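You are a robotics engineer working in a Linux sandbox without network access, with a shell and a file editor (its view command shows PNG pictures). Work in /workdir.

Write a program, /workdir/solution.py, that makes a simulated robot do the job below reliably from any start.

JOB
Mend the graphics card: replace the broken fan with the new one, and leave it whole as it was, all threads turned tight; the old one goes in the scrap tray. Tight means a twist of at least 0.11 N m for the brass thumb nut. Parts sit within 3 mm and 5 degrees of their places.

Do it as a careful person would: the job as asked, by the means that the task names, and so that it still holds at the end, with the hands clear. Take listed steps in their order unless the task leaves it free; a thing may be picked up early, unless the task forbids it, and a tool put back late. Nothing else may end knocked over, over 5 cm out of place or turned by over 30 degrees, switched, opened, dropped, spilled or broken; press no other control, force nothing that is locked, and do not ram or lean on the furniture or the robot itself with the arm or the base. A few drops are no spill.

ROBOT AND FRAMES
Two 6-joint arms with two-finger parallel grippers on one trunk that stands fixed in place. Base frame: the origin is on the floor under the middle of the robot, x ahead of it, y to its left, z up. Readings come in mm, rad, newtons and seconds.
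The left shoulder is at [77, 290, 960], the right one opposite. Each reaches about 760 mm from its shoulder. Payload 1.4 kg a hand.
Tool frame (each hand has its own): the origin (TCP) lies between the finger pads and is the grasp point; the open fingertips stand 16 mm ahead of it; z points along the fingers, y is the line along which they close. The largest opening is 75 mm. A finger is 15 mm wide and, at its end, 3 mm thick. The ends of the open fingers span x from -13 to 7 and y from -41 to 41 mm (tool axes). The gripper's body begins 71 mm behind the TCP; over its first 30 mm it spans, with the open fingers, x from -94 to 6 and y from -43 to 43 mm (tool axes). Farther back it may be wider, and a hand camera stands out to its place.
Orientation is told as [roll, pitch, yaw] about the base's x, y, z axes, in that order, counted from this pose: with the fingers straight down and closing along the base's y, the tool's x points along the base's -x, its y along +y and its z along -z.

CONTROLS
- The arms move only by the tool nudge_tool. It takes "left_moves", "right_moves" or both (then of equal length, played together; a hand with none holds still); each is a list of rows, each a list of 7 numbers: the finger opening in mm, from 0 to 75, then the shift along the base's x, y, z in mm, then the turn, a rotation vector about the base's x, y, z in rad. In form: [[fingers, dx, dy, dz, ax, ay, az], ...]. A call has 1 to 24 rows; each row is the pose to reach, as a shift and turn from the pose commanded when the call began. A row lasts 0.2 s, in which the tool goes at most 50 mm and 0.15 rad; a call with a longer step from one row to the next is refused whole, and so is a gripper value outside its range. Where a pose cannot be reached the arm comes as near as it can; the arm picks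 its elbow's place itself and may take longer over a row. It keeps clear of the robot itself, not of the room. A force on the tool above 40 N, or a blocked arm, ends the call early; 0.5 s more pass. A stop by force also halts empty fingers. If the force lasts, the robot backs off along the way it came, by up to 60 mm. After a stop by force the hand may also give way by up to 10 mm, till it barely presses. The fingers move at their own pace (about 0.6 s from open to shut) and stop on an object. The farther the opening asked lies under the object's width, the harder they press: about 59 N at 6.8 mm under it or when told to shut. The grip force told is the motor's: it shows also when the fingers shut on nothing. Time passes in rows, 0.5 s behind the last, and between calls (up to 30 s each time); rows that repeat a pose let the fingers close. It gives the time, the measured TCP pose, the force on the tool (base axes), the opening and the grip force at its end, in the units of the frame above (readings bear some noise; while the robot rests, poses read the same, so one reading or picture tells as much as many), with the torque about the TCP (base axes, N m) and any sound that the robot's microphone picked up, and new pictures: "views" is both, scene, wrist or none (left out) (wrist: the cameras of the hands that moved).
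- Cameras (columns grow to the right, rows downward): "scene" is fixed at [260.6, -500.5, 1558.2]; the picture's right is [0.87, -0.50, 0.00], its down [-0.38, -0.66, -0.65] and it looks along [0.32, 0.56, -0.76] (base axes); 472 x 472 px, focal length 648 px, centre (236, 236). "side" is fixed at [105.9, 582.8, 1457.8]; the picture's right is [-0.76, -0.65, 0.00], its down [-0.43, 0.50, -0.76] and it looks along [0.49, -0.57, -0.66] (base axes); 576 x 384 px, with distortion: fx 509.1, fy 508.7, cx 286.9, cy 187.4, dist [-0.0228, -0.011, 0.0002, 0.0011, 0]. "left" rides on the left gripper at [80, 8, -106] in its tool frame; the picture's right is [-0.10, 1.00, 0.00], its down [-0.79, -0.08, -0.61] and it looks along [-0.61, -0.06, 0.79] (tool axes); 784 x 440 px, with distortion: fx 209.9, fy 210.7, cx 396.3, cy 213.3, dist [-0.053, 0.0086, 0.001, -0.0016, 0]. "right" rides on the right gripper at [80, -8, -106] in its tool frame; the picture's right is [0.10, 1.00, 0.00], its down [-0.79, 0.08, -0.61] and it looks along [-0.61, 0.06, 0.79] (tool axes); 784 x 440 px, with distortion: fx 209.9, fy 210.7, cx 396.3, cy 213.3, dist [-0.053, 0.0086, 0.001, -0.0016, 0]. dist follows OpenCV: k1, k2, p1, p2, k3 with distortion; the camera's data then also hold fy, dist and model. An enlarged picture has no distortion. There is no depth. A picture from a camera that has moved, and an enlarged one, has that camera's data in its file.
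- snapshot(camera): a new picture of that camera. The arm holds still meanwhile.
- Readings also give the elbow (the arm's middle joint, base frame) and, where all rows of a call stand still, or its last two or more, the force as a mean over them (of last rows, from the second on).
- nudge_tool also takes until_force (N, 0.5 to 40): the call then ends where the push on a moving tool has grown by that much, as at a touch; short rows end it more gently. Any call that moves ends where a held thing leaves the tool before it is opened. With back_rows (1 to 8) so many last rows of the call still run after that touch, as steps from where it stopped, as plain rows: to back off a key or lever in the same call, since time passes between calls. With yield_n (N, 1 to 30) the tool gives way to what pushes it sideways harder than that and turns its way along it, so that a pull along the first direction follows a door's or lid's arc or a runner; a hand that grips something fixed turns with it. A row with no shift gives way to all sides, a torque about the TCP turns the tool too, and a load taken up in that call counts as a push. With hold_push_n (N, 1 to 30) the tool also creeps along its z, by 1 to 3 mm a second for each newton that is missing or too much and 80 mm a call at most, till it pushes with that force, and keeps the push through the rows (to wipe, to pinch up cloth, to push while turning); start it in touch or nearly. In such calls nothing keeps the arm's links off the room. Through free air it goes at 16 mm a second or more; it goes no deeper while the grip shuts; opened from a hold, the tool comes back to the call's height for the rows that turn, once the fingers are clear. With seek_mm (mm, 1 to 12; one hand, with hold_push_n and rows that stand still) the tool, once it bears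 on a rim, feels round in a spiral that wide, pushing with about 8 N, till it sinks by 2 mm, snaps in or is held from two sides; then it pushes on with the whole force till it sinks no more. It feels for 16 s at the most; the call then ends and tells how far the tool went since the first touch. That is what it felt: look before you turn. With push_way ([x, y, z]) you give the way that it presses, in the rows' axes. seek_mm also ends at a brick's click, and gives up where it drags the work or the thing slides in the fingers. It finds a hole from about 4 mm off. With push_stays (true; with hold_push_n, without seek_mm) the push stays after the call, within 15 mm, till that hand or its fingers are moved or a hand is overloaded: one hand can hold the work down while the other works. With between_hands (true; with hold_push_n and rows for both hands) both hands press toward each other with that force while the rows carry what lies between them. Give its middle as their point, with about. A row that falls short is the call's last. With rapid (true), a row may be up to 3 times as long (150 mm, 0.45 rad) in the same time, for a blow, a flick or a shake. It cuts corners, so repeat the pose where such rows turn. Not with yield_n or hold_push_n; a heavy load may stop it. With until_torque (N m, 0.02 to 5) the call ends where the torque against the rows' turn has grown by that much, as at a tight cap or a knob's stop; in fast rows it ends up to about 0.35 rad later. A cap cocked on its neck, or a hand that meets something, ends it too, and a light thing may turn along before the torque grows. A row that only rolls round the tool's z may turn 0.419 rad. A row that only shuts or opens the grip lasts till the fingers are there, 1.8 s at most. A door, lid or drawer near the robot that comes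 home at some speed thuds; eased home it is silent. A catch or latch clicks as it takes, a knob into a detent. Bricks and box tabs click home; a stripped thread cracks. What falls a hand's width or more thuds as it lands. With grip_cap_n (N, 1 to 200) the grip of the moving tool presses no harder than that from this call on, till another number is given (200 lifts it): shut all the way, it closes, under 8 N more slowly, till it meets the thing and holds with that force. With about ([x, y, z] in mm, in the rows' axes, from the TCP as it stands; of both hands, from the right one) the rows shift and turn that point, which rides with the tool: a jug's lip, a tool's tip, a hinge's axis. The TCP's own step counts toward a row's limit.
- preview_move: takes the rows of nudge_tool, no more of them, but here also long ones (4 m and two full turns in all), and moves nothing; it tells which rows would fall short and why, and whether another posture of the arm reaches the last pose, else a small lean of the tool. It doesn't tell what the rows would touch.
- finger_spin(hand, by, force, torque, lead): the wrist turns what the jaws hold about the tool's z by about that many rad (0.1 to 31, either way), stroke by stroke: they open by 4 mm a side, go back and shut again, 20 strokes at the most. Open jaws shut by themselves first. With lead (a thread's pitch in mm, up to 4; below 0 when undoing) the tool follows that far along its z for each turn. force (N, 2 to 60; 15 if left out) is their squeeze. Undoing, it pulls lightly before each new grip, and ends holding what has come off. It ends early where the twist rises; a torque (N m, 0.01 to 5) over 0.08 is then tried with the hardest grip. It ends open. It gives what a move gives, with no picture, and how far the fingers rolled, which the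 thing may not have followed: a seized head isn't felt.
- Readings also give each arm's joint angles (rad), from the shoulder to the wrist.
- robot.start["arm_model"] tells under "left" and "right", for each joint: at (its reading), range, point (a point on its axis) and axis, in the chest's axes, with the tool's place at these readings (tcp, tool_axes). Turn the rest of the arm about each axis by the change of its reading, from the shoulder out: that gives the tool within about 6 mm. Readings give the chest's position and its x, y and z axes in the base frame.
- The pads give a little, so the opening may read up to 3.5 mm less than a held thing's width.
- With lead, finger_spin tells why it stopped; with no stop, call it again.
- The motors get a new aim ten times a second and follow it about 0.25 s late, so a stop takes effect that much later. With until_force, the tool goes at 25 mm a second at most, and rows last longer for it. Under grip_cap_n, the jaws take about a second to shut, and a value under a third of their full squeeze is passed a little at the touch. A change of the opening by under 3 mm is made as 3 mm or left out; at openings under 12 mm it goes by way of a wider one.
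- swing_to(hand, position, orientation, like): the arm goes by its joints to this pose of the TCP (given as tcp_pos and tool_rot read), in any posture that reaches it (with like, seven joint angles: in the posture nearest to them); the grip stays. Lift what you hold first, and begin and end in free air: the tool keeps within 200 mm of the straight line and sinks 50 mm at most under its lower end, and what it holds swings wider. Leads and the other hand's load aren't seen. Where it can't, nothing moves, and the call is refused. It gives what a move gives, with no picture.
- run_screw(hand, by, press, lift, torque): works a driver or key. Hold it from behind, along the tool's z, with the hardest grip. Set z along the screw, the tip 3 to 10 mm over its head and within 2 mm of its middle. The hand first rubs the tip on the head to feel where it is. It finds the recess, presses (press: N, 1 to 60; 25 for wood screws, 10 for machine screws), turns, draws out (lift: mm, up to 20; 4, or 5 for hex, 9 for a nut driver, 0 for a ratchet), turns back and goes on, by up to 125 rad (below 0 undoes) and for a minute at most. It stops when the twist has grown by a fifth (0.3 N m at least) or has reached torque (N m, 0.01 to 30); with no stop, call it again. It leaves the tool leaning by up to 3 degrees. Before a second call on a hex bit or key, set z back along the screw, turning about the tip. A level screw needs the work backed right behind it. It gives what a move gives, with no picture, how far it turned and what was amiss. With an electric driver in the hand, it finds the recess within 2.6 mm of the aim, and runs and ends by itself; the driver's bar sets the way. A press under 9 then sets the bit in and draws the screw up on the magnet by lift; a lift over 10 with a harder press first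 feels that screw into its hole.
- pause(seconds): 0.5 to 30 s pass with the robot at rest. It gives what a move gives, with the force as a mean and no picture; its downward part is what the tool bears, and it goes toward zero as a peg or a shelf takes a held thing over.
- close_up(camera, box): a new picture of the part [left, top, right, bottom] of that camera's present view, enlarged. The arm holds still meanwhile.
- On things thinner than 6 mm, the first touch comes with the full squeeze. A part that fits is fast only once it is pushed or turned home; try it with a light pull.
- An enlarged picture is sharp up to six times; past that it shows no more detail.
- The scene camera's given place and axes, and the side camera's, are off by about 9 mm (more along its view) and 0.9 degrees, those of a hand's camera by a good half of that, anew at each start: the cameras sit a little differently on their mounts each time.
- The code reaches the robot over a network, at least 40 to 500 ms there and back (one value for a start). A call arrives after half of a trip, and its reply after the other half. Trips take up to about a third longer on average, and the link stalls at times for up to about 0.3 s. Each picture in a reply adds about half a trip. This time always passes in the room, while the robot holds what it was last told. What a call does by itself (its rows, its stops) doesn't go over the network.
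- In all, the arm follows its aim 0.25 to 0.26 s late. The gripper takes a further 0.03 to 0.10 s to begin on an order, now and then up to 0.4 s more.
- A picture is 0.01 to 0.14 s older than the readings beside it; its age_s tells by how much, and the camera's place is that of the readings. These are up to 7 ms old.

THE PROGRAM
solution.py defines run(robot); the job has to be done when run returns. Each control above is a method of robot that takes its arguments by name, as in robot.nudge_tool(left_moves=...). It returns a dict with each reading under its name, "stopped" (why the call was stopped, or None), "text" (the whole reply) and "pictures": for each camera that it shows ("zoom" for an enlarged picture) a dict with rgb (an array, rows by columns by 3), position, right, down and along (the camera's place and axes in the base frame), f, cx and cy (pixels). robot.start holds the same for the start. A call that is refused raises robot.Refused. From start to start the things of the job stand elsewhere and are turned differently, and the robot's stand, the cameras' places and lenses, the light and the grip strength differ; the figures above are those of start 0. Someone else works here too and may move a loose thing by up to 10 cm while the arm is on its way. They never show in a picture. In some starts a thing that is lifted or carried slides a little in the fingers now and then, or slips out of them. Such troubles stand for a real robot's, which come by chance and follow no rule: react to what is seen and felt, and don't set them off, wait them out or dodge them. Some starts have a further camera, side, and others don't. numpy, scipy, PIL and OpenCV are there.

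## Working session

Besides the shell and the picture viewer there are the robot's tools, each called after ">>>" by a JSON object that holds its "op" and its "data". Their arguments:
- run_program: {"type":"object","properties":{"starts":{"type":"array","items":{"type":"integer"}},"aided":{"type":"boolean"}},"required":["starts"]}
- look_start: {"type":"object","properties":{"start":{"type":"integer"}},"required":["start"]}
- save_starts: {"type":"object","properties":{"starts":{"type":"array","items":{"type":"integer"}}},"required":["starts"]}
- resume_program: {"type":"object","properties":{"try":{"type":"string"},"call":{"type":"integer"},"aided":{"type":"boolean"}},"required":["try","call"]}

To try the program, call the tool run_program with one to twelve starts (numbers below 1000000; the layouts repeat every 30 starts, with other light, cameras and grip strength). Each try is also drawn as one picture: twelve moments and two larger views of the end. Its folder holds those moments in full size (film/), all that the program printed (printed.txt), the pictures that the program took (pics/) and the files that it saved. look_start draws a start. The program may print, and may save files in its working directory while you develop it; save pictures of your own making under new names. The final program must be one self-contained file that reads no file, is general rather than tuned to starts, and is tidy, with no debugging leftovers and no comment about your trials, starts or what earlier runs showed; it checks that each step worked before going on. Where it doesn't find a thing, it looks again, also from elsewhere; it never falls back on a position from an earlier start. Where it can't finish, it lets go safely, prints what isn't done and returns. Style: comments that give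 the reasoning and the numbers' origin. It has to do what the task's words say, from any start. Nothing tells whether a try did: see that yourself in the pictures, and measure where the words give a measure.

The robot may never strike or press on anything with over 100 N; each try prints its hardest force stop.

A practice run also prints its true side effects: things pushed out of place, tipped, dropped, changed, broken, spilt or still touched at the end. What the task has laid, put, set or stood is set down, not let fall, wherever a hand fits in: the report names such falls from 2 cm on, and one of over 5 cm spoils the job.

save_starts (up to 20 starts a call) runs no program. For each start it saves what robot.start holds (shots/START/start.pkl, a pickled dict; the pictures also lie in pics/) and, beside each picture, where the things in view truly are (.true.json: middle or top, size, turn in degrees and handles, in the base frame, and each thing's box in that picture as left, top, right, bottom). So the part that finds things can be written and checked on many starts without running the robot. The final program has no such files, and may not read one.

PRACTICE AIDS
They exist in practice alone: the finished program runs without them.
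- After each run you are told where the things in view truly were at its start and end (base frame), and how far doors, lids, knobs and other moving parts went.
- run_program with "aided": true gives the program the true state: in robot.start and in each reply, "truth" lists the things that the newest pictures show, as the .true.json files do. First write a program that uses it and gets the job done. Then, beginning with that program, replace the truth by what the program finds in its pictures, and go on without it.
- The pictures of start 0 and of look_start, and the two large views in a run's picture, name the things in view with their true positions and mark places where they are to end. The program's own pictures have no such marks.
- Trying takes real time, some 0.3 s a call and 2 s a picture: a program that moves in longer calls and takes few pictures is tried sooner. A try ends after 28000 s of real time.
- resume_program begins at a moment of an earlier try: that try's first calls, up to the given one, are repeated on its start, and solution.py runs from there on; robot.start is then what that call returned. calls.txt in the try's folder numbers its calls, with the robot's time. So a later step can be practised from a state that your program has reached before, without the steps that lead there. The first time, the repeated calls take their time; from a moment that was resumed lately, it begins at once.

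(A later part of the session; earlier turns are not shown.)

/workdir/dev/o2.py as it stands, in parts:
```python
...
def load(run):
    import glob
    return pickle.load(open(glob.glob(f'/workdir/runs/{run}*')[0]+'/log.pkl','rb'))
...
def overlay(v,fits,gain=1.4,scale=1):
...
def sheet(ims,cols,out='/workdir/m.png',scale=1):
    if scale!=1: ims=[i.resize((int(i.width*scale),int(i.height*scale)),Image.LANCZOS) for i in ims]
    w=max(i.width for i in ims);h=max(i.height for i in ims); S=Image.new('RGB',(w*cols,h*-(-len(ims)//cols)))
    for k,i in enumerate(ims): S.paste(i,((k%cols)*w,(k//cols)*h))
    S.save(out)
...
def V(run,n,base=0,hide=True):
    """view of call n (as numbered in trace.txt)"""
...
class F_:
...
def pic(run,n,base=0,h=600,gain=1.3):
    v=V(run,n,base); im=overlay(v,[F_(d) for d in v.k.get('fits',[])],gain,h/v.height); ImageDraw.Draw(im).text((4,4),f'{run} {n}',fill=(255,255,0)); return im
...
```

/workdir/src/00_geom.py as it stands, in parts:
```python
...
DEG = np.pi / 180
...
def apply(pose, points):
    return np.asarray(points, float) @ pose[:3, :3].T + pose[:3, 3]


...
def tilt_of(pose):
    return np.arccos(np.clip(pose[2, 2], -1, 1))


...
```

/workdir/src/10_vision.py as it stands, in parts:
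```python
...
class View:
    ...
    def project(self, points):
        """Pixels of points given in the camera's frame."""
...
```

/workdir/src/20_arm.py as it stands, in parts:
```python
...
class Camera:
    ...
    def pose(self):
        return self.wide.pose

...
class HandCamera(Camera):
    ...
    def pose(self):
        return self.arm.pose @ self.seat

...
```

>>> {"op": "run_program", "data": {"starts": [14,0,3,21], "aided": true}}

```text
start 14: the program ran to its end; ended at 577 s after 329 calls; force stops 0; side effects: none; picture: runs/018_start14/film.png
truly, at the start (base frame, mm): graphics card middle [384.0, 259.0, 760.0], turned -75.0 degrees; blue fan middle [381.0, 278.0, 764.0], turned -75.0 degrees; new fan middle [506.0, 125.0, 745.0], turned 113.0 degrees; fan shroud middle [389.0, 251.0, 763.0], turned -75.0 degrees; brass thumb nut middle [371.0, 316.0, 780.0], turned -75.0 degrees; brass thumb nut middle [406.0, 187.0, 780.0], turned -75.0 degrees; broken fan middle [396.0, 224.0, 764.0], turned -75.0 degrees; scrap tray top [375.0, -44.0, 744.0], turned 5.0 degrees; scrap tray middle [375.0, -44.0, 753.0], turned 5.0 degrees
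truly, at the end (base frame, mm): graphics card middle [373.0, 255.0, 760.0], turned -72.0 degrees; blue fan middle [370.0, 274.0, 764.0], turned -72.0 degrees; new fan middle [387.0, 221.0, 764.0], turned 18.0 degrees; fan shroud middle [379.0, 249.0, 763.0], turned -72.0 degrees; brass thumb nut middle [417.0, 359.0, 748.0], turned -38.0 degrees; brass thumb nut middle [394.0, 195.0, 780.0], turned 30.0 degrees; broken fan middle [379.0, -47.0, 749.0], turned -120.0 degrees; scrap tray top [381.0, -47.0, 744.0], turned 5.0 degrees; scrap tray middle [381.0, -47.0, 753.0], turned 5.0 degrees
Trying to screw on the thumb nut at the card's end: the thumb nut at the card's end is not seen clearly on the card.
Trying to screw on the thumb nut at the card's end: the thumb nut at the card's end is not seen clearly on the card.
Trying to screw on the thumb nut at the card's end: the fingers are not on the thumb nut at the card's end.
Trying to screw on the thumb nut at the card's end: the thumb nut at the card's end is not seen clearly on the card.
Trying to screw on the thumb nut at the card's end: the thumb nut at the card's end is not seen clearly on the card.
Trying to screw on the thumb nut at the card's end: the thumb nut at the card's end is not seen clearly on the card.
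Not done: screw on the thumb nut at the card's end; screw on the thumb nut by the bracket; put the card back; take the hands clear
calls 329 sim 577.0 real 806

start 0: the program ran to its end; ended at 584 s after 260 calls; force stops 0; side effects: none; picture: runs/018_start0/film.png
truly, at the start (base frame, mm): graphics card middle [445.0, 84.0, 760.0], turned -44.0 degrees; blue fan middle [433.0, 99.0, 764.0], turned -44.0 degrees; new fan middle [358.0, -89.0, 745.0], turned -90.0 degrees; fan shroud middle [453.0, 80.0, 763.0], turned -44.0 degrees; brass thumb nut middle [405.0, 126.0, 780.0], turned -44.0 degrees; brass thumb nut middle [502.0, 33.0, 780.0], turned -44.0 degrees; broken fan middle [474.0, 60.0, 764.0], turned -44.0 degrees; scrap tray top [570.0, -150.0, 744.0], turned -90.0 degrees; scrap tray middle [570.0, -150.0, 753.0], turned -90.0 degrees
truly, at the end (base frame, mm): graphics card middle [420.0, 182.0, 760.0], turned 70.0 degrees; blue fan middle [410.0, 166.0, 764.0], turned 70.0 degrees; new fan middle [358.0, -89.0, 745.0], turned -90.0 degrees; fan shroud middle [420.0, 192.0, 763.0], turned 69.0 degrees; brass thumb nut middle [391.0, 139.0, 780.0], turned -123.0 degrees; brass thumb nut middle [330.0, 280.0, 748.0], turned 99.0 degrees; broken fan middle [430.0, 218.0, 764.0], turned 69.0 degrees; scrap tray top [570.0, -150.0, 744.0], turned -90.0 degrees; scrap tray middle [570.0, -150.0, 753.0], turned -90.0 degrees
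Trying to take off the thumb nut by the bracket: the card is not where it was.
Trying to take off the thumb nut by the bracket: the card is not where it was.
Trying to take off the thumb nut by the bracket: the card has moved.
Trying to take off the thumb nut by the bracket: the card is not where it was.
Trying to take off the thumb nut by the bracket: the card is not where it was.
Trying to take off the thumb nut by the bracket: the thumb nut by the bracket is not seen clearly on the card.
Not done: take off the thumb nut by the bracket; take off the shroud; put the broken fan in the scrap tray; fit the new fan; fit the shroud; screw on the thumb nut at the card's end; screw on the thumb nut by the bracket; put the card back; take the hands clear
calls 260 sim 583.8 real 870

start 3: the program ran to its end; ended at 370 s after 165 calls; force stops 0; side effects: none; picture: runs/018_start3/film.png
truly, at the start (base frame, mm): graphics card middle [416.0, 100.0, 760.0], turned -112.0 degrees; blue fan middle [425.0, 117.0, 764.0], turned -112.0 degrees; new fan middle [490.0, -119.0, 745.0], turned -160.0 degrees; fan shroud middle [415.0, 91.0, 763.0], turned -112.0 degrees; brass thumb nut middle [440.0, 153.0, 780.0], turned -112.0 degrees; brass thumb nut middle [390.0, 29.0, 780.0], turned -112.0 degrees; broken fan middle [405.0, 65.0, 764.0], turned -112.0 degrees; scrap tray top [630.0, -22.0, 744.0], turned -41.0 degrees; scrap tray middle [630.0, -22.0, 753.0], turned -41.0 degrees; leaflet middle [620.0, 385.0, 873.0], turned -60.0 degrees
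truly, at the end (base frame, mm): graphics card middle [363.0, -53.0, 760.0], turned 85.0 degrees; blue fan middle [359.0, -72.0, 764.0], turned 85.0 degrees; new fan middle [490.0, -119.0, 745.0], turned -160.0 degrees; fan shroud middle [361.0, -44.0, 763.0], turned 85.0 degrees; brass thumb nut middle [355.0, -111.0, 780.0], turned 85.0 degrees; brass thumb nut middle [367.0, 87.0, 748.0], turned -46.0 degrees; broken fan middle [364.0, -16.0, 764.0], turned 85.0 degrees; scrap tray top [630.0, -22.0, 744.0], turned -41.0 degrees; leaflet middle [620.0, 385.0, 873.0], turned -60.0 degrees
Trying to take off the thumb nut at the card's end: the card is not where it was.
Trying to take off the thumb nut by the bracket: the left arm cannot reach [ 357. -113.  796.].
Trying to take off the thumb nut by the bracket: the left arm cannot reach [ 356. -115.  796.].
Trying to take off the thumb nut by the bracket: the left arm cannot reach [ 356. -113.  795.].
Trying to take off the thumb nut by the bracket: the left arm cannot reach [ 356. -113.  796.].
Trying to take off the thumb nut by the bracket: the left arm cannot reach [ 356. -113.  794.].
Trying to take off the thumb nut by the bracket: the left arm cannot reach [ 357. -113.  796.].
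Not done: take off the thumb nut by the bracket; take off the shroud; put the broken fan in the scrap tray; fit the new fan; fit the shroud; screw on the thumb nut at the card's end; screw on the thumb nut by the bracket; put the card back; take the hands clear
calls 165 sim 369.6 real 489

start 21: the program ran to its end; ended at 498 s after 229 calls; force stops 0; side effects: none; picture: runs/018_start21/film.png
truly, at the start (base frame, mm): graphics card middle [525.0, 111.0, 760.0], turned -69.0 degrees; blue fan middle [521.0, 130.0, 764.0], turned -69.0 degrees; new fan middle [344.0, -178.0, 745.0], turned 177.0 degrees; fan shroud middle [531.0, 103.0, 763.0], turned -69.0 degrees; brass thumb nut middle [508.0, 166.0, 780.0], turned -69.0 degrees; brass thumb nut middle [555.0, 41.0, 780.0], turned -69.0 degrees; broken fan middle [541.0, 77.0, 764.0], turned -69.0 degrees; scrap tray top [515.0, -129.0, 744.0], turned 137.0 degrees; scrap tray middle [515.0, -129.0, 753.0], turned 137.0 degrees
truly, at the end (base frame, mm): graphics card middle [406.0, 128.0, 760.0], turned -86.0 degrees; blue fan middle [408.0, 147.0, 764.0], turned -86.0 degrees; new fan middle [344.0, -178.0, 745.0], turned 177.0 degrees; fan shroud middle [409.0, 119.0, 763.0], turned -86.0 degrees; brass thumb nut middle [396.0, 210.0, 759.0], turned -106.0 degrees; brass thumb nut middle [362.0, 13.0, 748.0], turned 145.0 degrees; broken fan middle [411.0, 92.0, 764.0], turned -86.0 degrees; scrap tray top [515.0, -129.0, 744.0], turned 137.0 degrees; scrap tray middle [515.0, -129.0, 753.0], turned 137.0 degrees
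Trying to take off the thumb nut by the bracket: the card is not where it was.
Trying to take off the thumb nut by the bracket: the card has moved.
Trying to take off the thumb nut by the bracket: the card is not where it was.
Trying to take off the thumb nut by the bracket: the thumb nut by the bracket is not seen clearly on the card.
Trying to take off the thumb nut by the bracket: the thumb nut by the bracket is not seen clearly on the card.
Trying to take off the thumb nut by the bracket: the thumb nut by the bracket is not seen clearly on the card.
Not done: take off the thumb nut by the bracket; take off the shroud; put the broken fan in the scrap tray; fit the new fan; fit the shroud; screw on the thumb nut at the card's end; screw on the thumb nut by the bracket; put the card back; take the hands clear
calls 229 sim 498.2 real 714
```

```bash
cd /workdir && awk '/CHECKPOINT take off the thumb nut at/{f=1} f' runs/018_start3/trace.txt | grep -v "settle\|span 7.5 n.*[0-9]  \[" | sed 's/ lead .*//' | cut -c1-170 | head -44; echo; awk '/CHECKPOINT take off the thumb nut by/{f=1} f' runs/018_start21/trace.txt | grep  "rise\|TROU\|let_go\|set_d" | sed 's/ lead .*//' | cut -c1-170 | head -34
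```

```text
[27 52.7] CHECKPOINT take off the thumb nut at the card's end
[29 63.5]    travelled left [395.  27. 825.] miss [ 1.3 -0.1 -0.2  0.1 -0.1  0. ]
[30 63.5]    saw card [ 418.3   89.5  772.3 -111.3    0.1] learnt truth@30 [415, 91, 763, -112, 0]
[32 66.9]    rise 0.01 pred 0.0 stud [393.1  25.5] yaw [-111.7    0.2] cd [0. 0.] truth@32 [440, 153, 780, -112, 0] [390, 29, 780, -112, 0]
[34 74.3]    turned False (4.0, 0.23) roll 2.01 F [5.9, -1.8, -0.7] T [-0.03, -0.28, -0.05] gap 14.4
[36 79.6]    rise 0.53 pred 0.51 stud [393.   26.1] yaw [-111.8    0.3] cd [0. 0.] truth@36 [439, 153, 780, -112, 0] [389, 29, 781, 117, 0]
[40 89.2]    turned False (4.0, 0.23) roll 2.01 F [4.3, -2.7, -1.7] T [-0.03, -0.22, -0.06] gap 14.6
[42 94.5]    rise 0.93 pred 1.03 stud [391.9  25.6] yaw [-112.1    0.2] cd [ 0.1 -0.4] truth@42 [439, 153, 780, -112, 0] [388, 29, 781, -14, 0]
[46 104.1]    turned False (4.0, 0.23) roll 2.0 F [5.3, -3.2, -0.5] T [0.0, -0.22, -0.06] gap 14.4
[48 109.4]    rise 1.51 pred 1.49 stud [391.4  25.5] yaw [-112.2    0.3] cd [ 0.9 -0.1] truth@48 [439, 153, 780, -112, 0] [388, 29, 782, -147, 0]
[50 116.8]    turned False (4.0, 0.23) roll 1.99 F [5.2, -1.0, -1.0] T [-0.18, -0.13, -0.1] gap 14.6
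[52 122.1]    rise 2.02 pred 2.01 stud [389.4  26.2] yaw [-112.6    0.2] cd [1.2 0.1] truth@52 [439, 153, 780, -113, 0] [387, 29, 782, 83, 0]
[55 130.7]    turned False (4.0, 0.23) roll 2.0 F [5.2, -3.4, -0.5] T [-0.21, -0.16, -0.02] gap 14.6
[57 136.0]    rise 2.46 pred 2.53 stud [389.6  26. ] yaw [-112.7    0.3] cd [ 2.6 -0.4] truth@57 [438, 153, 780, -113, 0] [386, 29, 783, -51, 0]
[61 145.6]    turned False (4.0, 0.23) roll 1.99 F [3.1, -2.2, -1.8] T [-0.1, -0.22, -0.08] gap 14.2
[63 150.8]    rise 3.05 pred 3.0 stud [389.1  26.4] yaw [-112.8    0.3] cd [ 2.5 -0.3] truth@63 [438, 153, 780, -113, 0] [386, 29, 783, 177, 0]
[65 158.2]    turned False (4.0, 0.23) roll 2.01 F [4.0, 0.3, 0.4] T [-0.15, -0.23, -0.09] gap 14.6
[67 163.5]    rise 3.44 pred 3.54 stud [388.3  25.8] yaw [-113.3    0.3] cd [ 2.8 -0.6] truth@67 [438, 153, 780, -113, 0] [385, 30, 784, 46, 0]
[74 176.6]    turned False (4.0, 0.23) roll 1.99 F [5.4, -2.1, -1.0] T [-0.21, -0.1, -0.03] gap 14.2
[76 181.9]    rise 3.93 pred 4.0 stud [387.7  26.6] yaw [-113.4    0.2] cd [ 3.4 -0.2] truth@76 [438, 152, 780, -114, 0] [384, 30, 784, -87, 0]
[79 190.4]    turned False (4.0, 0.23) roll 2.0 F [5.6, -2.2, -0.5] T [-0.06, -0.16, -0.07] gap 14.2
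[81 195.8]    rise 4.53 pred 4.48 stud [387.6  27.3] yaw [-113.4    0.2] cd [ 3.9 -0.7] truth@81 [438, 152, 780, -114, 0] [383, 30, 785, 142, 0]
[86 206.5]    turned False (4.0, 0.23) roll 2.0 F [6.7, -3.2, 0.1] T [0.11, -0.02, -0.05] gap 14.6
[88 208.3]    rise 5.72 pred 4.7 stud [387.6  26.3] yaw [-114.6    0.4] cd [ 3.9 -1.2] truth@88 [438, 152, 780, -114, 0] [383, 30, 786, 12, 1]
[91 215.9]    rise 5.17 pred 4.7 stud [385.9  26.3] yaw [-114.     0.2] cd [ 3.9 -1.2] truth@91 [438, 152, 780, -114, 0] [382, 30, 785, -28, 0]
[94 224.5]    turned False (4.0, 0.23) roll 1.96 F [3.0, -2.9, -0.5] T [-0.16, -0.11, -0.42] gap 14.2
[96 226.3]      fit card span 7.5 n 17/169 0.10 FAIL [ 6.5 -9.9  0.4  0.6 -1.2 -0. ] 0.1s
[97 226.3]      fit card span 7.5 n 18/167 0.11 FAIL [  7.4 -10.7   2.5  -0.5  -2.4   1.7] 0.1s
[98 226.3]      fit card span 33 n 37/256 0.14 FAIL [ 36.2 -24.5   6.1  -0.6   0.1  19. ] 0.8s
[100 226.3]      fit card span 20.0 n 56/281 0.20 FAIL [-50.9  37.9 -16.3   0.1  -0.5 139.5] 0.5s
[101 226.3]      fit card span 20.0 n 296/308 0.96  [ -45.8   -9.9    0.8   -0.1    1.8 -161. ] 0.4s
[101 226.3]   scan left card True [367.9 -44.5 772.   84.9   0. ] truth@101 [361, -44, 763, 85, 0]
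[101 226.3] TROUBLE the card is not where it was
[104 245.5]    travelled left [374.  22. 829.] miss [ 0.5 -0.9  1.5  0.2 -0.1  0.3]
[105 245.5]    saw card [364.5 -46.1 772.5  85.2   0.3] learnt truth@105 [361, -44, 763, 85, 0]
[108 249.6]    rise 4.63 pred 4.7 stud [370.1  19.5] yaw [84.8  0.3] cd [0. 0.] truth@108 [355, -111, 780, 85, 0] [367, 23, 785, 174, 0]
[109 255.9]    turned False (4.0, 0.23) roll 2.01 F [6.4, -3.6, -1.5] T [-0.01, -0.05, -0.05] gap 14.6
[111 257.9]    rise 6.56 pred 4.7 stud [369.5  18.8] yaw [84.7  0.5] cd [0. 0.] truth@111 [355, -111, 780, 85, 0] [367, 23, 787, 44, 1]
[112 260.8]   set_down left thumb nut at the card's end [370.   85.  756.   -5.3   0. ]
[113 265.7]    travelled left [371.  84. 792.] miss [-1.3 -0.4 -0.1 -0.1  0.2  0.6]
[114 265.7]      fit e card's end span 4.5 n 38/44 0.86  [-0.4  0.1  1.   0.1 -0.  -0. ] 0.0s
[115 269.4]   let_go [370.3  84.3 754.8  -5.1   0.1] F [2.2, -0.7, 6.0] T [0.05, 0.02, -0.04] gap 14.6
[117 273.6] CHECKPOINT take off the thumb nut by the bracket
[119 281.6]    travelled left [ 357. -115.  825.] miss [ 1.1  0.4 -0.9  0.2  0.   0.1]

[135 282.6]    rise -0.05 pred 0.0 stud [433.3 198.7] yaw [-90.4   0.1] cd [0. 0.] truth@135 [424, 200, 780, -90, 0] [362, 13, 748, 145, 0]
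[139 294.3]    rise 0.5 pred 0.46 stud [432.3 199.1] yaw [-89.9   0.1] cd [0. 0.] truth@139 [424, 200, 781, 139, 0] [362, 13, 748, 145, 0]
[145 308.0]    rise 0.76 pred 0.99 stud [431.9 199. ] yaw [-89.7   0.1] cd [ 0.7 -0.2] truth@145 [423, 200, 781, 7, 0] [362, 13, 748, 145, 0]
[150 320.7]    rise 1.21 pred 1.38 stud [431.5 200.3] yaw [-89.6   0.2] cd [ 0.9 -0.2] truth@150 [423, 200, 782, -125, 0] [362, 13, 748, 145, 0]
[154 332.5]    rise 1.62 pred 1.81 stud [431.5 200.1] yaw [-89.5   0.3] cd [ 1.2 -1.1] truth@154 [423, 201, 782, 105, 0] [362, 13, 748, 145, 0]
[158 344.2]    rise 2.1 pred 2.22 stud [430.8 200.1] yaw [-89.4   0.4] cd [ 1.3 -0.9] truth@158 [423, 201, 783, -25, 0] [362, 13, 748, 145, 0]
[163 357.3]    rise 2.62 pred 2.67 stud [430.7 200.6] yaw [-89.4   0.6] cd [ 1.8 -0.9] truth@163 [422, 201, 783, -157, 0] [362, 13, 748, 145, 0]
[167 369.0]    rise 3.06 pred 3.15 stud [430.2 200.8] yaw [-89.3   0.6] cd [ 1.8 -1.3] truth@167 [422, 201, 784, 72, 0] [362, 13, 748, 145, 0]
[171 380.8]    rise 3.48 pred 3.62 stud [429.8 201.6] yaw [-88.8   0.7] cd [ 2.2 -1.4] truth@171 [421, 201, 784, -61, 0] [362, 13, 748, 145, 0]
[175 392.5]    rise 4.0 pred 4.06 stud [429.7 202.2] yaw [-88.7   0.7] cd [ 2.5 -2. ] truth@175 [421, 202, 785, 170, 0] [362, 13, 748, 145, 0]
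[178 403.3]    rise 4.83 pred 4.54 stud [428.7 201.8] yaw [-88.6   0.7] cd [ 2.6 -2.4] truth@178 [420, 202, 785, 19, 0] [362, 13, 748, 145, 0]
[187 412.8] TROUBLE the card is not where it was
[194 432.5]    rise 6.09 pred 4.7 stud [423.6 196.9] yaw [91.7  1.1] cd [0. 0.] truth@194 [414, 198, 785, -162, 0] [362, 13, 748, 145, 0]
[200 440.9] TROUBLE the card has moved
[207 456.0] TROUBLE the card is not where it was
[213 467.2] TROUBLE the thumb nut by the bracket is not seen clearly on the card
[219 476.7] TROUBLE the thumb nut by the bracket is not seen clearly on the card
[226 487.2] TROUBLE the thumb nut by the bracket is not seen clearly on the card
```

```bash
cd /workdir && cat >> dev/o2.py <<'E'
def story(run,a,b,base=0,near=None):
    L=load(run)
    for i in range(a-1-base,b-base):
        n,k,o=L[i]; T=[t for t in o.get('truth') or [] if 'centre' in t]
        f=lambda t:f"{[int(x) for x in t['centre']]} {int(t['yaw'])}/{t['tilt']}"
        nuts=[t for t in T if 'nut' in t['name']]; card=[t for t in T if t['name']=='graphics card']
        if n=='nudge_tool' and 'left_moves' in k:
            p=np.array(o['left_tcp_pos']); nuts.sort(key=lambda t:np.linalg.norm(t['centre']-p))
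            print(i+1+base,f"{len(k['left_moves']):2d}r",o['time_s'],p,'q7',o['left_joint angles'][6],'gap',o['left_finger_gap'],'F',o['left_contact_force'],'Tz',o['left_wrist_torque'][2],'| nut',f(nuts[0]) if nuts else '','card',f(card[0]) if card else '',o['stopped'] or '',[x for x in o if 'sound' in x or 'hear' in x])
E
cat > /tmp/a.py <<'E'
exec(open('/workdir/dev/o2.py').read())
story('018_start21',175,183); print(); story('018_start3',81,96); print(); story('018_start3',108,112)
print(load('018_start3')[93][2]['text'][-700:])
print([t for t in load('018_start3')[93][2]['truth'] if 'nut' in t['name']])
E
python3 /tmp/a.py; grep  "rise\|TROU\|let_go\|set_d\|CHECK" runs/018_start0/trace.txt| sed 's/ lead .*//' | cut -c1-150 | sed -n '10,34p'
```

```text
176 23r 398.4 [421.3 201.5 795.5] q7 1.922 gap 14.6 F [5.6, 0.6, -2.1] Tz -0.08 | nut [421, 202, 785] 40/1 card [419, 144, 760] -88/0  []
177 20r 403.3 [419.9 208.1 795.4] q7 -1.868 gap 33.6 F [-0.1, -0.3, 3.0] Tz 0.09 | nut [420, 202, 785] 19/0 card [419, 144, 760] -88/0  []
179  1r 404.6 [416.  206.4 795.2] q7 -1.868 gap 33.6 F [1.8, -0.5, -3.3] Tz -0.06 | nut [420, 202, 785] 19/0 card [419, 144, 760] -88/0  []
180  1r 405.6 [417.7 204.4 798.7] q7 -1.866 gap 33.6 F [2.4, 0.2, -2.8] Tz -0.04 | nut [420, 202, 785] 19/0 card [419, 144, 760] -88/0  []
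181 23r 411.1 [414.8 199.6 798.9] q7 1.885 gap 14.3 F [5.5, -0.8, -1.3] Tz -0.43 | nut [414, 197, 785] -163/0 card [415, 255, 760] 92/0  []
182  5r 412.8 [414.  199.7 799. ] q7 1.885 gap 14.3 F [1.1, -0.6, -5.7] Tz -0.18 | nut [414, 197, 785] -163/0 card [415, 255, 760] 92/0  []

82  1r 197.6 [382.5  30.5 795.8] q7 -1.901 gap 34.2 F [3.4, -3.9, -2.7] Tz -0.07 | nut [383, 30, 785] 142/0 card [411, 100, 760] -114/0  []
83  1r 198.7 [382.4  30.2 801.2] q7 -1.899 gap 34.2 F [2.6, -3.2, -2.9] Tz -0.02 | nut [383, 30, 785] 142/0 card [411, 100, 760] -114/0  []
84  1r 199.7 [384.6  27.9 800.7] q7 -1.899 gap 34.2 F [-0.5, -0.5, 1.5] Tz 0.02 | nut [383, 30, 785] 142/0 card [411, 100, 760] -114/0  []
85  1r 200.8 [383.9  29.4 800.4] q7 -1.899 gap 34.2 F [-1.5, 1.2, 2.8] Tz -0.03 | nut [383, 30, 785] 142/0 card [411, 100, 760] -114/0  []
86 23r 206.5 [383.1  28.8 799.1] q7 1.897 gap 14.6 F [6.7, -3.2, 0.1] Tz -0.05 | nut [383, 30, 785] 12/1 card [411, 100, 760] -114/0  []
87  5r 208.3 [382.4  29.6 800.4] q7 1.904 gap 14.6 F [1.5, 0.8, -3.4] Tz -0.03 | nut [383, 30, 786] 12/1 card [411, 100, 760] -114/0  []
89  4r 210.7 [382.7  29.  799.4] q7 1.888 gap 14.6 F [1.7, 0.3, 1.2] Tz 0.08 | nut [383, 30, 786] 11/1 card [411, 100, 760] -114/0  []
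90 21r 215.9 [385.8  31.4 797.9] q7 -1.913 gap 33.4 F [0.3, -1.4, 0.8] Tz 0.05 | nut [382, 30, 785] -28/0 card [411, 100, 760] -114/0  []
92  1r 217.7 [381.9  31.6 797.6] q7 -1.908 gap 33.4 F [2.1, -2.6, -3.3] Tz -0.05 | nut [382, 30, 785] -28/0 card [411, 100, 760] -114/0  []
93  1r 218.7 [382.4  30.2 800.5] q7 -1.915 gap 33.4 F [2.5, -2.9, -2.6] Tz 0.05 | nut [382, 30, 785] -28/0 card [411, 100, 760] -114/0  []
94 23r 224.5 [371.1  25.6 799. ] q7 1.848 gap 14.2 F [3.0, -2.9, -0.5] Tz -0.42 | nut [368, 22, 786] 173/1 card [363, -53, 761] 85/1  []
95  5r 226.3 [370.1  26.6 799.4] q7 1.855 gap 14.2 F [0.0, -1.1, -3.4] Tz -0.03 | nut [367, 23, 786] 173/2 card [363, -53, 760] 85/0  []

109 23r 255.9 [367.8  22.2 798.6] q7 1.902 gap 14.6 F [6.4, -3.6, -1.5] Tz -0.05 | nut [367, 23, 785] 44/0 card [363, -53, 760] 85/0  []
110  5r 257.9 [367.   22.6 800.4] q7 1.909 gap 14.6 F [-0.2, 1.4, -4.0] Tz -0.03 | nut [367, 23, 787] 44/1 card [363, -53, 760] 85/0  []
112  7r 260.8 [364.5  24.2 810.1] q7 1.909 gap 14.6 F [0.0, 0.6, -3.2] Tz -0.03 | nut [364, 24, 796] 44/1 card [363, -53, 760] 85/0  []
05]
left_wrist_torque: [-0.16, -0.11, -0.42]
left_finger_gap: 14.2
left_grip_force: 50.9
left_joint angles: [0.62, 0.702, 0.0, 1.614, 0.869, 1.569, 1.848]
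left_elbow: [215.1, 189.0, 1162.1]
right_tcp_pos: [271.8, -354.4, 957.5]
right_tool_rot: [0.011, -0.019, 0.305]
right_contact_force: [0.4, -0.1, -0.3]
right_mean force: [0.2, 0.05, 0.11]
right_wrist_torque: [-0.03, 0.04, -0.05]
right_finger_gap: 75.0
right_grip_force: 0.0
right_joint angles: [-0.173, -0.065, 0.0, 1.974, 1.22, 1.552, -0.478]
right_elbow: [62.9, -300.9, 1222.8]
left joints allow a turn about the tool's z of: [4.014, 0.0]
chest position: [-0.2, 0.1, 960.2]
chest axes: [[1.0, 0.0, 0.0001], [0.0, 1.0, 0.0], [-0.0001, 0.0, 1.0]]
[{'name': 'brass thumb nut', 'centre': [356.0, -111.0, 781.0], 'size': [16.0, 16.0, 16.0], 'yaw': 85.0, 'tilt': 1, 'foot_top_z': [773.0, 789.0]}, {'name': 'brass thumb nut', 'centre': [368.0, 22.0, 786.0], 'size': [16.0, 16.0, 16.0], 'yaw': 173.0, 'tilt': 1, 'foot_top_z': [778.0, 794.0]}]
[74 156.2]    rise 2.02 pred 2.04 stud [401.    3.1] yaw [-86.6   0.4] cd [0.4 0.6] truth@74 [401, 132, 780, -89, 0] [405, -2, 782, 108, 0]
[80 171.2]    rise 2.49 pred 2.54 stud [399.7   2.4] yaw [-86.8   0.3] cd [0.2 0.6] truth@80 [401, 132, 780, -89, 0] [404, -2, 783, -25, 0]
[86 186.5]    rise 3.02 pred 3.02 stud [399.7   1.4] yaw [-86.9   0.4] cd [1.  1.1] truth@86 [401, 132, 780, -89, 0] [404, -2, 783, -155, 0]
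[92 201.4]    rise 3.54 pred 3.53 stud [400.2   1.8] yaw [-86.9   0.3] cd [1.1 1.8] truth@92 [401, 131, 780, -89, 0] [404, -3, 784, 75, 0]
[101 219.2]    rise 3.97 pred 4.04 stud [400.2   1.6] yaw [-86.2   0.4] cd [0.7 1.5] truth@101 [400, 131, 780, -88, 0] [405, -3, 784, -57, 0]
[107 234.2]    rise 4.57 pred 4.52 stud [399.2   0.9] yaw [-86.7   0.3] cd [0.7 1.7] truth@107 [400, 131, 780, -88, 0] [404, -3, 785, 174, 0]
[112 243.8]    rise 7.38 pred 4.7 stud [401.3   0. ] yaw [-86.9   0.2] cd [1.4 2.1] truth@112 [400, 131, 780, -88, 0] [405, -3, 787, 44, 1]
[113 246.3]   set_down left thumb nut at the card's end [ 475.    85.   756.  -116.8    0. ]
[116 253.4]   let_go [ 477.2   84.2  755.  -116.3    0.5] F [-0.3, 1.7, 4.6] T [0.12, 0.03, -0.03] gap 14.3
[118 257.4] CHECKPOINT take off the thumb nut by the bracket
[124 270.5]    rise 0.04 pred 0.0 stud [393.6 135.1] yaw [-86.8   0.3] cd [0. 0.] truth@124 [400, 131, 780, -88, 0] [482, 79, 748, 14, 0]
[128 282.3]    rise 0.79 pred 0.55 stud [393.  135.9] yaw [-86.1   0.5] cd [0. 0.] truth@128 [400, 132, 781, 141, 0] [482, 79, 748, 14, 0]
[131 293.3]    rise 1.25 pred 1.18 stud [394.5 135.7] yaw [-86.4   0.3] cd [ 0.4 -0.6] truth@131 [401, 132, 781, 10, 0] [482, 79, 748, 14, 0]
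[134 304.2]    rise 2.02 pred 1.72 stud [394.  136.3] yaw [-86.1   0.7] cd [-0.6 -0.5] truth@134 [401, 133, 782, -121, 0] [482, 79, 748, 14, 0]
[138 316.2]    rise 2.73 pred 2.38 stud [394.3 138.1] yaw [-85.7   0.7] cd [-0.4 -0.9] truth@138 [401, 133, 782, 103, 0] [482, 79, 748, 14, 0]
[143 329.2]    rise 3.57 pred 3.06 stud [393.3 137.6] yaw [-85.5   1. ] cd [-0.5 -2.2] truth@143 [400, 134, 783, -27, 0] [482, 79, 748, 14, 0]
[147 341.4]    rise 4.13 pred 3.82 stud [393.6 138.4] yaw [-85.6   1.2] cd [ 0.1 -1.8] truth@147 [401, 135, 783, -158, 0] [482, 79, 748, 14, 0]
[152 354.2]    rise 4.48 pred 4.49 stud [393.7 139.3] yaw [-85.3   1. ] cd [-0.1 -2.4] truth@152 [401, 135, 784, 71, 0] [482, 79, 748, 14, 0]
[156 362.8]    rise 3.54 pred 4.7 stud [393.5 137.4] yaw [-85.2   1.4] cd [-0.2 -3. ] truth@156 [399, 135, 785, -59, 1] [482, 79, 748, 14, 0]
[159 369.1]    rise 4.98 pred 4.7 stud [392.  139.2] yaw [-84.6   1. ] cd [-0.2 -3. ] truth@159 [399, 135, 784, -64, 0] [482, 79, 748, 14, 0]
[164 378.7]    rise 4.07 pred 4.7 stud [392.5 135.7] yaw [-84.    2.2] cd [ 0.9 -4. ] truth@164 [397, 134, 786, 164, 1] [482, 79, 748, 14, 0]
[167 385.7]    rise 5.54 pred 4.7 stud [388.6 136.9] yaw [-83.3   1. ] cd [ 0.9 -4. ] truth@167 [396, 134, 785, 157, 0] [482, 79, 748, 14, 0]
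[172 395.4]    rise 5.46 pred 4.7 stud [391.8 135.7] yaw [-84.5   1.1] cd [ 3.8 -4. ] truth@172 [398, 134, 787, 27, 2] [482, 79, 748, 14, 0]
[175 402.4]    rise 5.43 pred 4.7 stud [390.7 137.7] yaw [-83.7   1.1] cd [ 3.8 -4. ] truth@175 [398, 134, 785, 21, 0] [482, 79, 748, 14, 0]
[179 411.0]    rise 4.97 pred 4.7 stud [392.7 135.6] yaw [-84.5   0.9] cd [ 4. -4.] truth@179 [398, 134, 786, -110, 2] [482, 79, 748, 14, 0]
```

```bash
cd /workdir && awk '/CHECKPOINT fit the new/{f=1} f' runs/018_start14/trace.txt | grep -v "  saw\|span .* n.*[0-9]  \[\|travelled" | sed 's/ lead .*//; s/truth@[0-9]*//' | cut -c1-150 | head -120
```

```text
[198 386.0] CHECKPOINT fit the new fan
[198 386.0]   pick left new fan lean 12 roll 0.76 stretch 0.899 strain 14
[207 399.2]    settle 4 [ 0.3 -0.3  1.3 -0.   0.  -0.1]
[212 403.4]    settle 3 [-0.6 -0.  -0.6  0.2  0.6  0.1]
[214 408.0]   picked [511.6 120.5 769.5  23.6   0.9] F [0.2, -0.7, -3.4] T [-0.03, -0.04, 0.01] gap 49.0
[214 408.0]   set_down left new fan [340. 100. 750. -30.   0.]
[217 415.3]   let_go [338.2 101.  750.  -30.4   0.2] F [-1.3, -0.2, 7.4] T [-0.04, -0.15, 0.03] gap 49.0
[219 418.8]   pick left new fan lean 0 roll 0.09 stretch 0.712 strain 0
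[223 423.5]    settle 0 [-0.2 -1.   0.6 -0.3 -0.3 -0.1]
[226 426.4]    settle 1 [ 0.3 -0.2  0.3  0.2  0.2 -0.3]
[228 431.1]   picked [334.6 102.7 774.  -31.1   0.2] F [0.8, -0.5, -4.2] T [-0.04, -0.07, -0.02] gap 49.0
[230 434.5]    on card new fan [-3.3 -0.7 21.4 -0.1  0.8 -0.1]  [386, 224, 785, 18, 1]
[232 435.5]    on card new fan [-2.5 -1.6 11.   0.3  0.2  0.5]  [386, 223, 775, 19, 1]
[233 436.5]    settle 1 [ 0.2  0.6 -0.5  0.5  0.5  0.1]
[234 436.5]    on card new fan [ 0.2 -0.3 10.6 -0.1 -0.5 -0.6]  [388, 221, 774, 18, 1]
[234 436.5]    settle 0 [ 0.2  0.4 -0.9  0.5  0.1  0.6]
[235 440.2]   let_go [396.6 216.3 768.8 -71.9   1. ] F [-1.8, 0.7, 6.2] T [0.09, -0.06, 0.02] gap 49.0
[238 443.7]    on card new fan [ 0.2 -0.4  0.1  1.2  0.7 -0.7]  [387, 221, 764, 18, 0]
[238 443.7] CHECKPOINT fit the shroud
[238 443.7]   pick left shroud lean 0 roll -1.16 stretch 0.897 strain 5
[242 451.2]    settle 0 [ 0.6 -0.3 -0.7  0.1  0.2 -0.4]
[246 455.2]    settle 2 [-0.3  0.3 -0.7  0.4  0.3 -0.3]
[248 459.8]   picked [513.4 265.7 778.5 -70.6   0.6] F [0.0, -1.2, -2.5] T [-0.02, -0.06, 0.06] gap 58.5
[250 464.1]    on card shroud [-1.1 -3.  25.8 -0.2 -0.4  0.3]  [376, 248, 788, -71, 1]
[252 465.1]    on card shroud [-0.9 -0.8 16.5  0.3  0.3 -0.2]  [378, 249, 779, -72, 1]
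[253 466.0]    settle 1 [-0.1  0.1  0.  -0.2  0.3  0. ]
[254 466.0]    on card shroud [ 0.3 -1.2 13.1 -0.3  0.1  0.1]  [378, 247, 776, -72, 1]
[255 466.9]    settle 1 [ 0.3  0.5  0.5 -0.  -0.1 -0.1]
[256 466.9]    on card shroud [ 0.1 -0.1 13.1  0.   0.3 -0.1]  [379, 248, 776, -72, 1]
[256 466.9]    settle 0 [ 0.1  0.1  0.3 -0.3 -0.1  0.1]
[257 471.1]   let_go [388.2 243.6 771.  -71.7   0.2] F [-1.5, -0.8, 5.7] T [0.05, -0.05, 0.04] gap 58.5
[260 474.6]    on card shroud [-0.7  0.4  0.2  0.7  0.3  0. ]  [379, 249, 763, -72, 0]
[260 474.6] CHECKPOINT screw on the thumb nut at the card's end
[260 474.6]   pick left thumb nut at the card's end lean 0 roll -0.09 stretch 0.827 strain 0
[265 482.3]    settle 1 [ 1.7 -1.6  0.5  0.   0.  -0.6]
[268 485.2]    settle 1 [-0.3  0.1  1.   0.1  0.2  0.1]
[270 489.3]   picked [ 412.3  116.4  778.1 -174.4    0.5] F [0.8, 0.5, -3.8] T [0.03, -0.04, -0.02] gap 14.6
[272 491.9]    on card e card's end [ -1.1   1.4  21.3   1.1   0.3 -89.1]  [417, 359, 748, -38, 0] [401, 187, 803, -25, 1]
[274 492.8]    on card e card's end [ -3.1  -2.3  12.5  -0.6  -0.2 -90.1]  [417, 359, 748, -38, 0] [397, 188, 795, -26, 2]
[275 493.7]    settle 1 [-0.3  0.3 -0.8  0.2  0.3 -1. ]
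[276 493.7]    on card e card's end [  1.2   0.1  11.5   0.4  -0.2 -88.9]  [417, 359, 748, -38, 0] [400, 184, 794, -24, 1]
[278 495.4]    settle 2 [ 0.1 -0.4 -0.5  0.2  0.   0.6]
[279 495.4]    on card e card's end [ -1.   -0.4  11.6  -0.1  -0.2 -90.9]  [417, 359, 748, -38, 0] [399, 187, 794, -26, 1]
[281 497.1]    settle 2 [ 0.   0.1 -0.3  0.2  0.1  0.1]
[282 497.1]    on card e card's end [  0.5   0.3  11.4   0.4  -0.1 -90. ]  [417, 359, 748, -38, 0] [400, 185, 794, -25, 1]
[282 497.1]    settle 0 [-0.6  0.5 -0.4  0.3  0.3 -0.1]
[283 500.0]   let_go [ 409.9  180.4  794.3 -161.3    0.8] F [-0.7, 0.5, 5.9] T [-0.01, 0.03, -0.08] gap 14.6
[286 506.5]      fit e card's end span 7.5 n 35/74 0.47 FAIL [-10.6  -3.8  -6.8   0.    0.    0. ] 0.0s
[287 506.5] TROUBLE the thumb nut at the card's end is not seen clearly on the card
[291 513.6]    settle 1 [ 1.  -0.1  0.5 -0.  -0.1 -0. ]
[293 515.8]      fit e card's end span 7.5 n 38/74 0.51 FAIL [-13.1  -3.2  -9.3   0.1  -0.    0. ] 0.0s
[294 515.8] TROUBLE the thumb nut at the card's end is not seen clearly on the card
[299 523.7]    settle 2 [-1.5 -0.3 -1.3 -0.2  0.2 -0.2]
[301 526.1]    rise 12.83 pred 4.7 stud [409.1 179.7] yaw [-71.3   0.4] cd [0. 0.]  [417, 359, 748, -38, 0] [394, 195, 780, 31, 90]
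[305 529.3]    settle 4 [ 0.9 -0.8  1.   0.1  0.2 -0.5]
[306 534.7] TROUBLE the fingers are not on the thumb nut at the card's end
[311 548.7]    settle 1 [0.3 1.2 0.4 0.2 0.3 0. ]
[313 550.9]      fit e card's end span 7.5 n 36/74 0.49 FAIL [ -9.6  -5.5 -10.1  -0.    0.    0. ] 0.0s
[314 550.9] TROUBLE the thumb nut at the card's end is not seen clearly on the card
[317 557.0]    settle 0 [ 1.4 -0.5  2.8 -0.2 -0.2 -0.3]
[319 559.3]      fit e card's end span 7.5 n 40/74 0.54 FAIL [ -9.3  -2.7 -12.8  -0.    0.   -0. ] 0.0s
[320 559.3] TROUBLE the thumb nut at the card's end is not seen clearly on the card
[323 564.7]    settle 0 [ 0.9 -0.4  2.  -0.   0.4 -0.4]
[325 567.0]      fit e card's end span 7.5 n 39/74 0.53 FAIL [-10.8  -1.7 -13.4  -0.    0.    0. ] 0.0s
[326 567.0] TROUBLE the thumb nut at the card's end is not seen clearly on the card
[326 567.0] CHECKPOINT let go
```

```bash
cd /workdir && cat > /tmp/a.py <<'E'
exec(open('/workdir/dev/o2.py').read())
story('018_start14',280,286)
L=load('018_start14'); print(np.array(L[282][1]['left_moves']).round(2)); print(L[280][2]['left_joint angles'],L[282][2]['left_joint angles'])
ims=[]
for run,n in (('018_start14',282),('018_start14',286),('018_start14',254)):
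    v=V(run,n); f=v.k['fits'][0]; sp=v.project(apply(f['pose'],f['edges'])); c=(sp.min(0)+sp.max(0))/2; r=max(100,(sp.max(0)-sp.min(0)).max()*.6)
    s=560/(2*r); im=overlay(v,[F_(f) for f in v.k['fits']],1.2,s).crop(tuple(int(x*s) for x in (*(c-r),*(c+r)))); ims.append(im)
sheet(ims,3)
E
python3 /tmp/a.py
```

```text
280  1r 496.3 [399.6 187.8 805.2] q7 -0.131 gap 14.6 F [-0.1, 0.1, -0.1] Tz -0.05 | nut [400, 186, 794] -26/1 card [373, 255, 760] -72/0  []
281  1r 497.1 [400.  187.4 805. ] q7 -0.126 gap 14.6 F [-2.5, 0.3, 0.6] Tz -0.06 | nut [400, 185, 794] -25/1 card [373, 255, 760] -72/0  []
283 11r 500.0 [398.4 187.9 799.2] q7 -0.126 gap 14.6 F [-0.7, 0.5, 5.9] Tz -0.08 | nut [399, 186, 788] -25/1 card [373, 255, 760] -72/0  []
284  3r 501.4 [398.2 187.7 799.7] q7 -0.126 gap 29.7 F [2.0, -0.5, 0.4] Tz -0.07 | nut [394, 195, 780] 31/90 card [373, 255, 760] -72/0  []
285 20r 506.5 [397.5 187.1 796.5] q7 1.885 gap 33.6 F [0.6, 1.9, 1.9] Tz -0.05 | nut [394, 195, 780] 31/90 card [373, 255, 760] -72/0  []
[[  0.    -7.31   2.72  -9.94   0.01   0.03  -0.  ]
 [  0.    -8.52   3.14 -11.66   0.01   0.04  -0.  ]
 [  0.    -8.57   3.15 -12.83   0.01   0.04  -0.  ]
 [  0.    -8.61   3.17 -14.     0.01   0.04  -0.  ]
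 [  0.    -8.65   3.18 -15.18   0.01   0.04  -0.  ]
 [  0.    -8.7    3.2  -16.35   0.01   0.04  -0.  ]
 [  0.    -8.74   3.21 -17.52   0.01   0.04  -0.  ]
 [  0.    -8.78   3.23 -18.69   0.01   0.04  -0.  ]
 [  0.    -8.82   3.24 -19.87   0.01   0.04  -0.  ]
 [  0.    -8.82   3.24 -19.87   0.01   0.04  -0.  ]
 [  0.    -8.82   3.24 -19.87   0.01   0.04  -0.  ]]
[0.33, 0.7, 0.0, 1.6, 0.887, 1.56, -0.126] [0.332, 0.705, 0.0, 1.618, 0.862, 1.56, -0.126]
```

View /workdir/m.png

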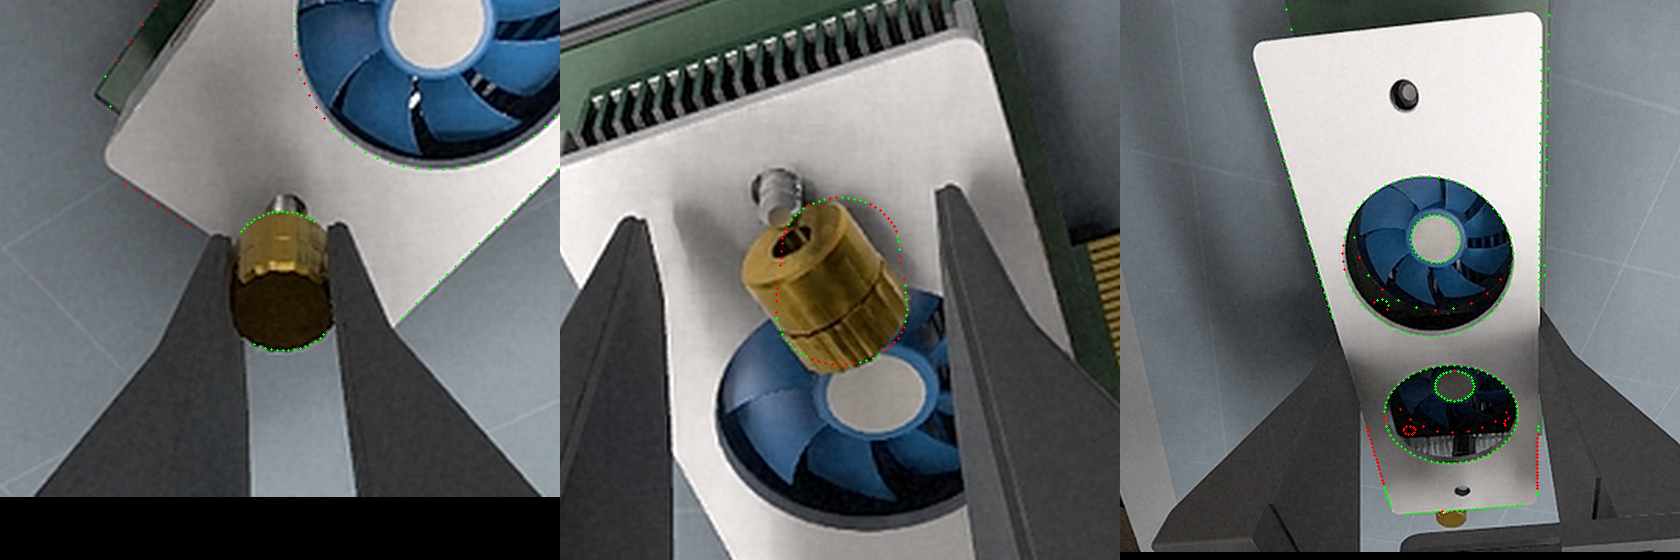

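```bash
cd /workdir && awk '/CHECKPOINT screw on/{f=1} f' runs/018_start14/trace.txt | grep "  saw\|fit " | sed 's/ lead .*//; s/truth@[0-9]*//' | cut -c1-150 | head -22; cat > /tmp/a.py <<'E'
exec(open('/workdir/dev/o2.py').read())
run='018_start14'
for n in (263,267,272,274,276,279,282):
    v=V(run,n); 
    for f in v.k['fits']:
        T=v.k['X']@f['pose']; print(n,f['name'][:9],'in tool',T[:3,3].round(1),'world',(v.pose@f['pose'])[:3,3].round(1),'tilt',round(tilt_of(v.pose@f['pose'])/DEG,1),'zoom',round(v.focal[0]/210,1))
sheet([pic(run,n,h=500) for n in (267,282)],2)
E
python3 /tmp/a.py
```

```text
[262 479.5]      fit e card's end span 7.5 n 61/74 0.82  [ 1.3 -2.4  1.9  0.   0.  -3.5] 0.0s
[262 479.5]    saw thumb nut at the card's end [ 414.8  116.2  756.  -171.     0. ]   [417, 359, 748, -38, 0] [407, 122, 748, -39, 0]
[264 481.4]      fit e card's end span 7.5 n 53/74 0.72  [ 0.5  0.6  1.  -0.   0.  -3.4] 0.0s
[264 481.4]    saw thumb nut at the card's end [ 414.7  115.2  756.  -174.4    0. ]   [417, 359, 748, -38, 0] [407, 122, 748, -39, 0]
[267 484.3]      fit e card's end span 7.5 n 46/74 0.62  [ 0.1 -0.2  0.9  0.1 -0.1 -0.1] 0.0s
[267 484.3]    saw thumb nut at the card's end [ 414.9  115.   756.  -174.4    0. ]   [417, 359, 748, -38, 0] [407, 122, 748, -39, 0]
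[272 491.9]      fit e card's end span 4.5 n 32/32 1.00  [-0.9  0.7  0.9 -0.  -0.  -0. ] 0.0s
[272 491.9]      fit card span 7.5 n 266/317 0.84  [-0.6 -1.8  1.4 -1.1  0.5 -0.5] 0.1s
[274 492.8]      fit e card's end span 4.5 n 32/32 1.00  [ 0.4 -0.5  1.  -0.   0.  -0. ] 0.0s
[274 492.8]      fit card span 7.5 n 263/312 0.84  [ 0.2  0.6 -0.1  0.1 -0.1  0.3] 0.1s
[276 493.7]      fit e card's end span 4.5 n 32/32 1.00  [ 0.3 -0.6  1.  -0.   0.  -0. ] 0.0s
[276 493.7]      fit card span 7.5 n 260/312 0.83  [-1.   0.3  0.4  0.1  0.  -0.2] 0.1s
[279 495.4]      fit e card's end span 4.5 n 31/32 0.97  [ 0.4 -0.5  1.1 -0.   0.  -0. ] 0.0s
[279 495.4]      fit card span 7.5 n 255/310 0.82  [ 0.6  0.2 -0.2  0.1 -0.1  0.3] 0.1s
[282 497.1]      fit e card's end span 4.5 n 32/32 1.00  [ 0.4 -0.4  0.9 -0.   0.  -0. ] 0.0s
[282 497.1]      fit card span 7.5 n 262/311 0.84  [-0.5 -0.3  0.1 -0.2  0.2 -0.1] 0.1s
[286 506.5]      fit e card's end span 7.5 n 35/74 0.47 FAIL [-10.6  -3.8  -6.8   0.    0.    0. ] 0.0s
[287 506.5]      fit card span 7.5 n 184/217 0.85  [ 1.5  0.6 -0.1  0.7 -0.4 -0.3] 0.1s
[287 506.5]    saw card [388.3 243.2 772.9 -71.6   0.5] learnt  [379, 249, 763, -72, 0]
[290 512.7]      fit card span 7.5 n 214/238 0.90  [ 0.5  0.9  0.1  0.1 -0.1  0.2] 0.1s
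[290 512.7]    saw card [389.  243.1 772.8 -71.4   0.4] learnt  [379, 249, 763, -72, 0]
[293 515.8]      fit e card's end span 7.5 n 38/74 0.51 FAIL [-13.1  -3.2  -9.3   0.1  -0.    0. ] 0.0sTraceback (most recent call last):
  File "/tmp/a.py", line 4, in <module>
    v=V(run,n);
  File "<string>", line 75, in V
StopIteration
```

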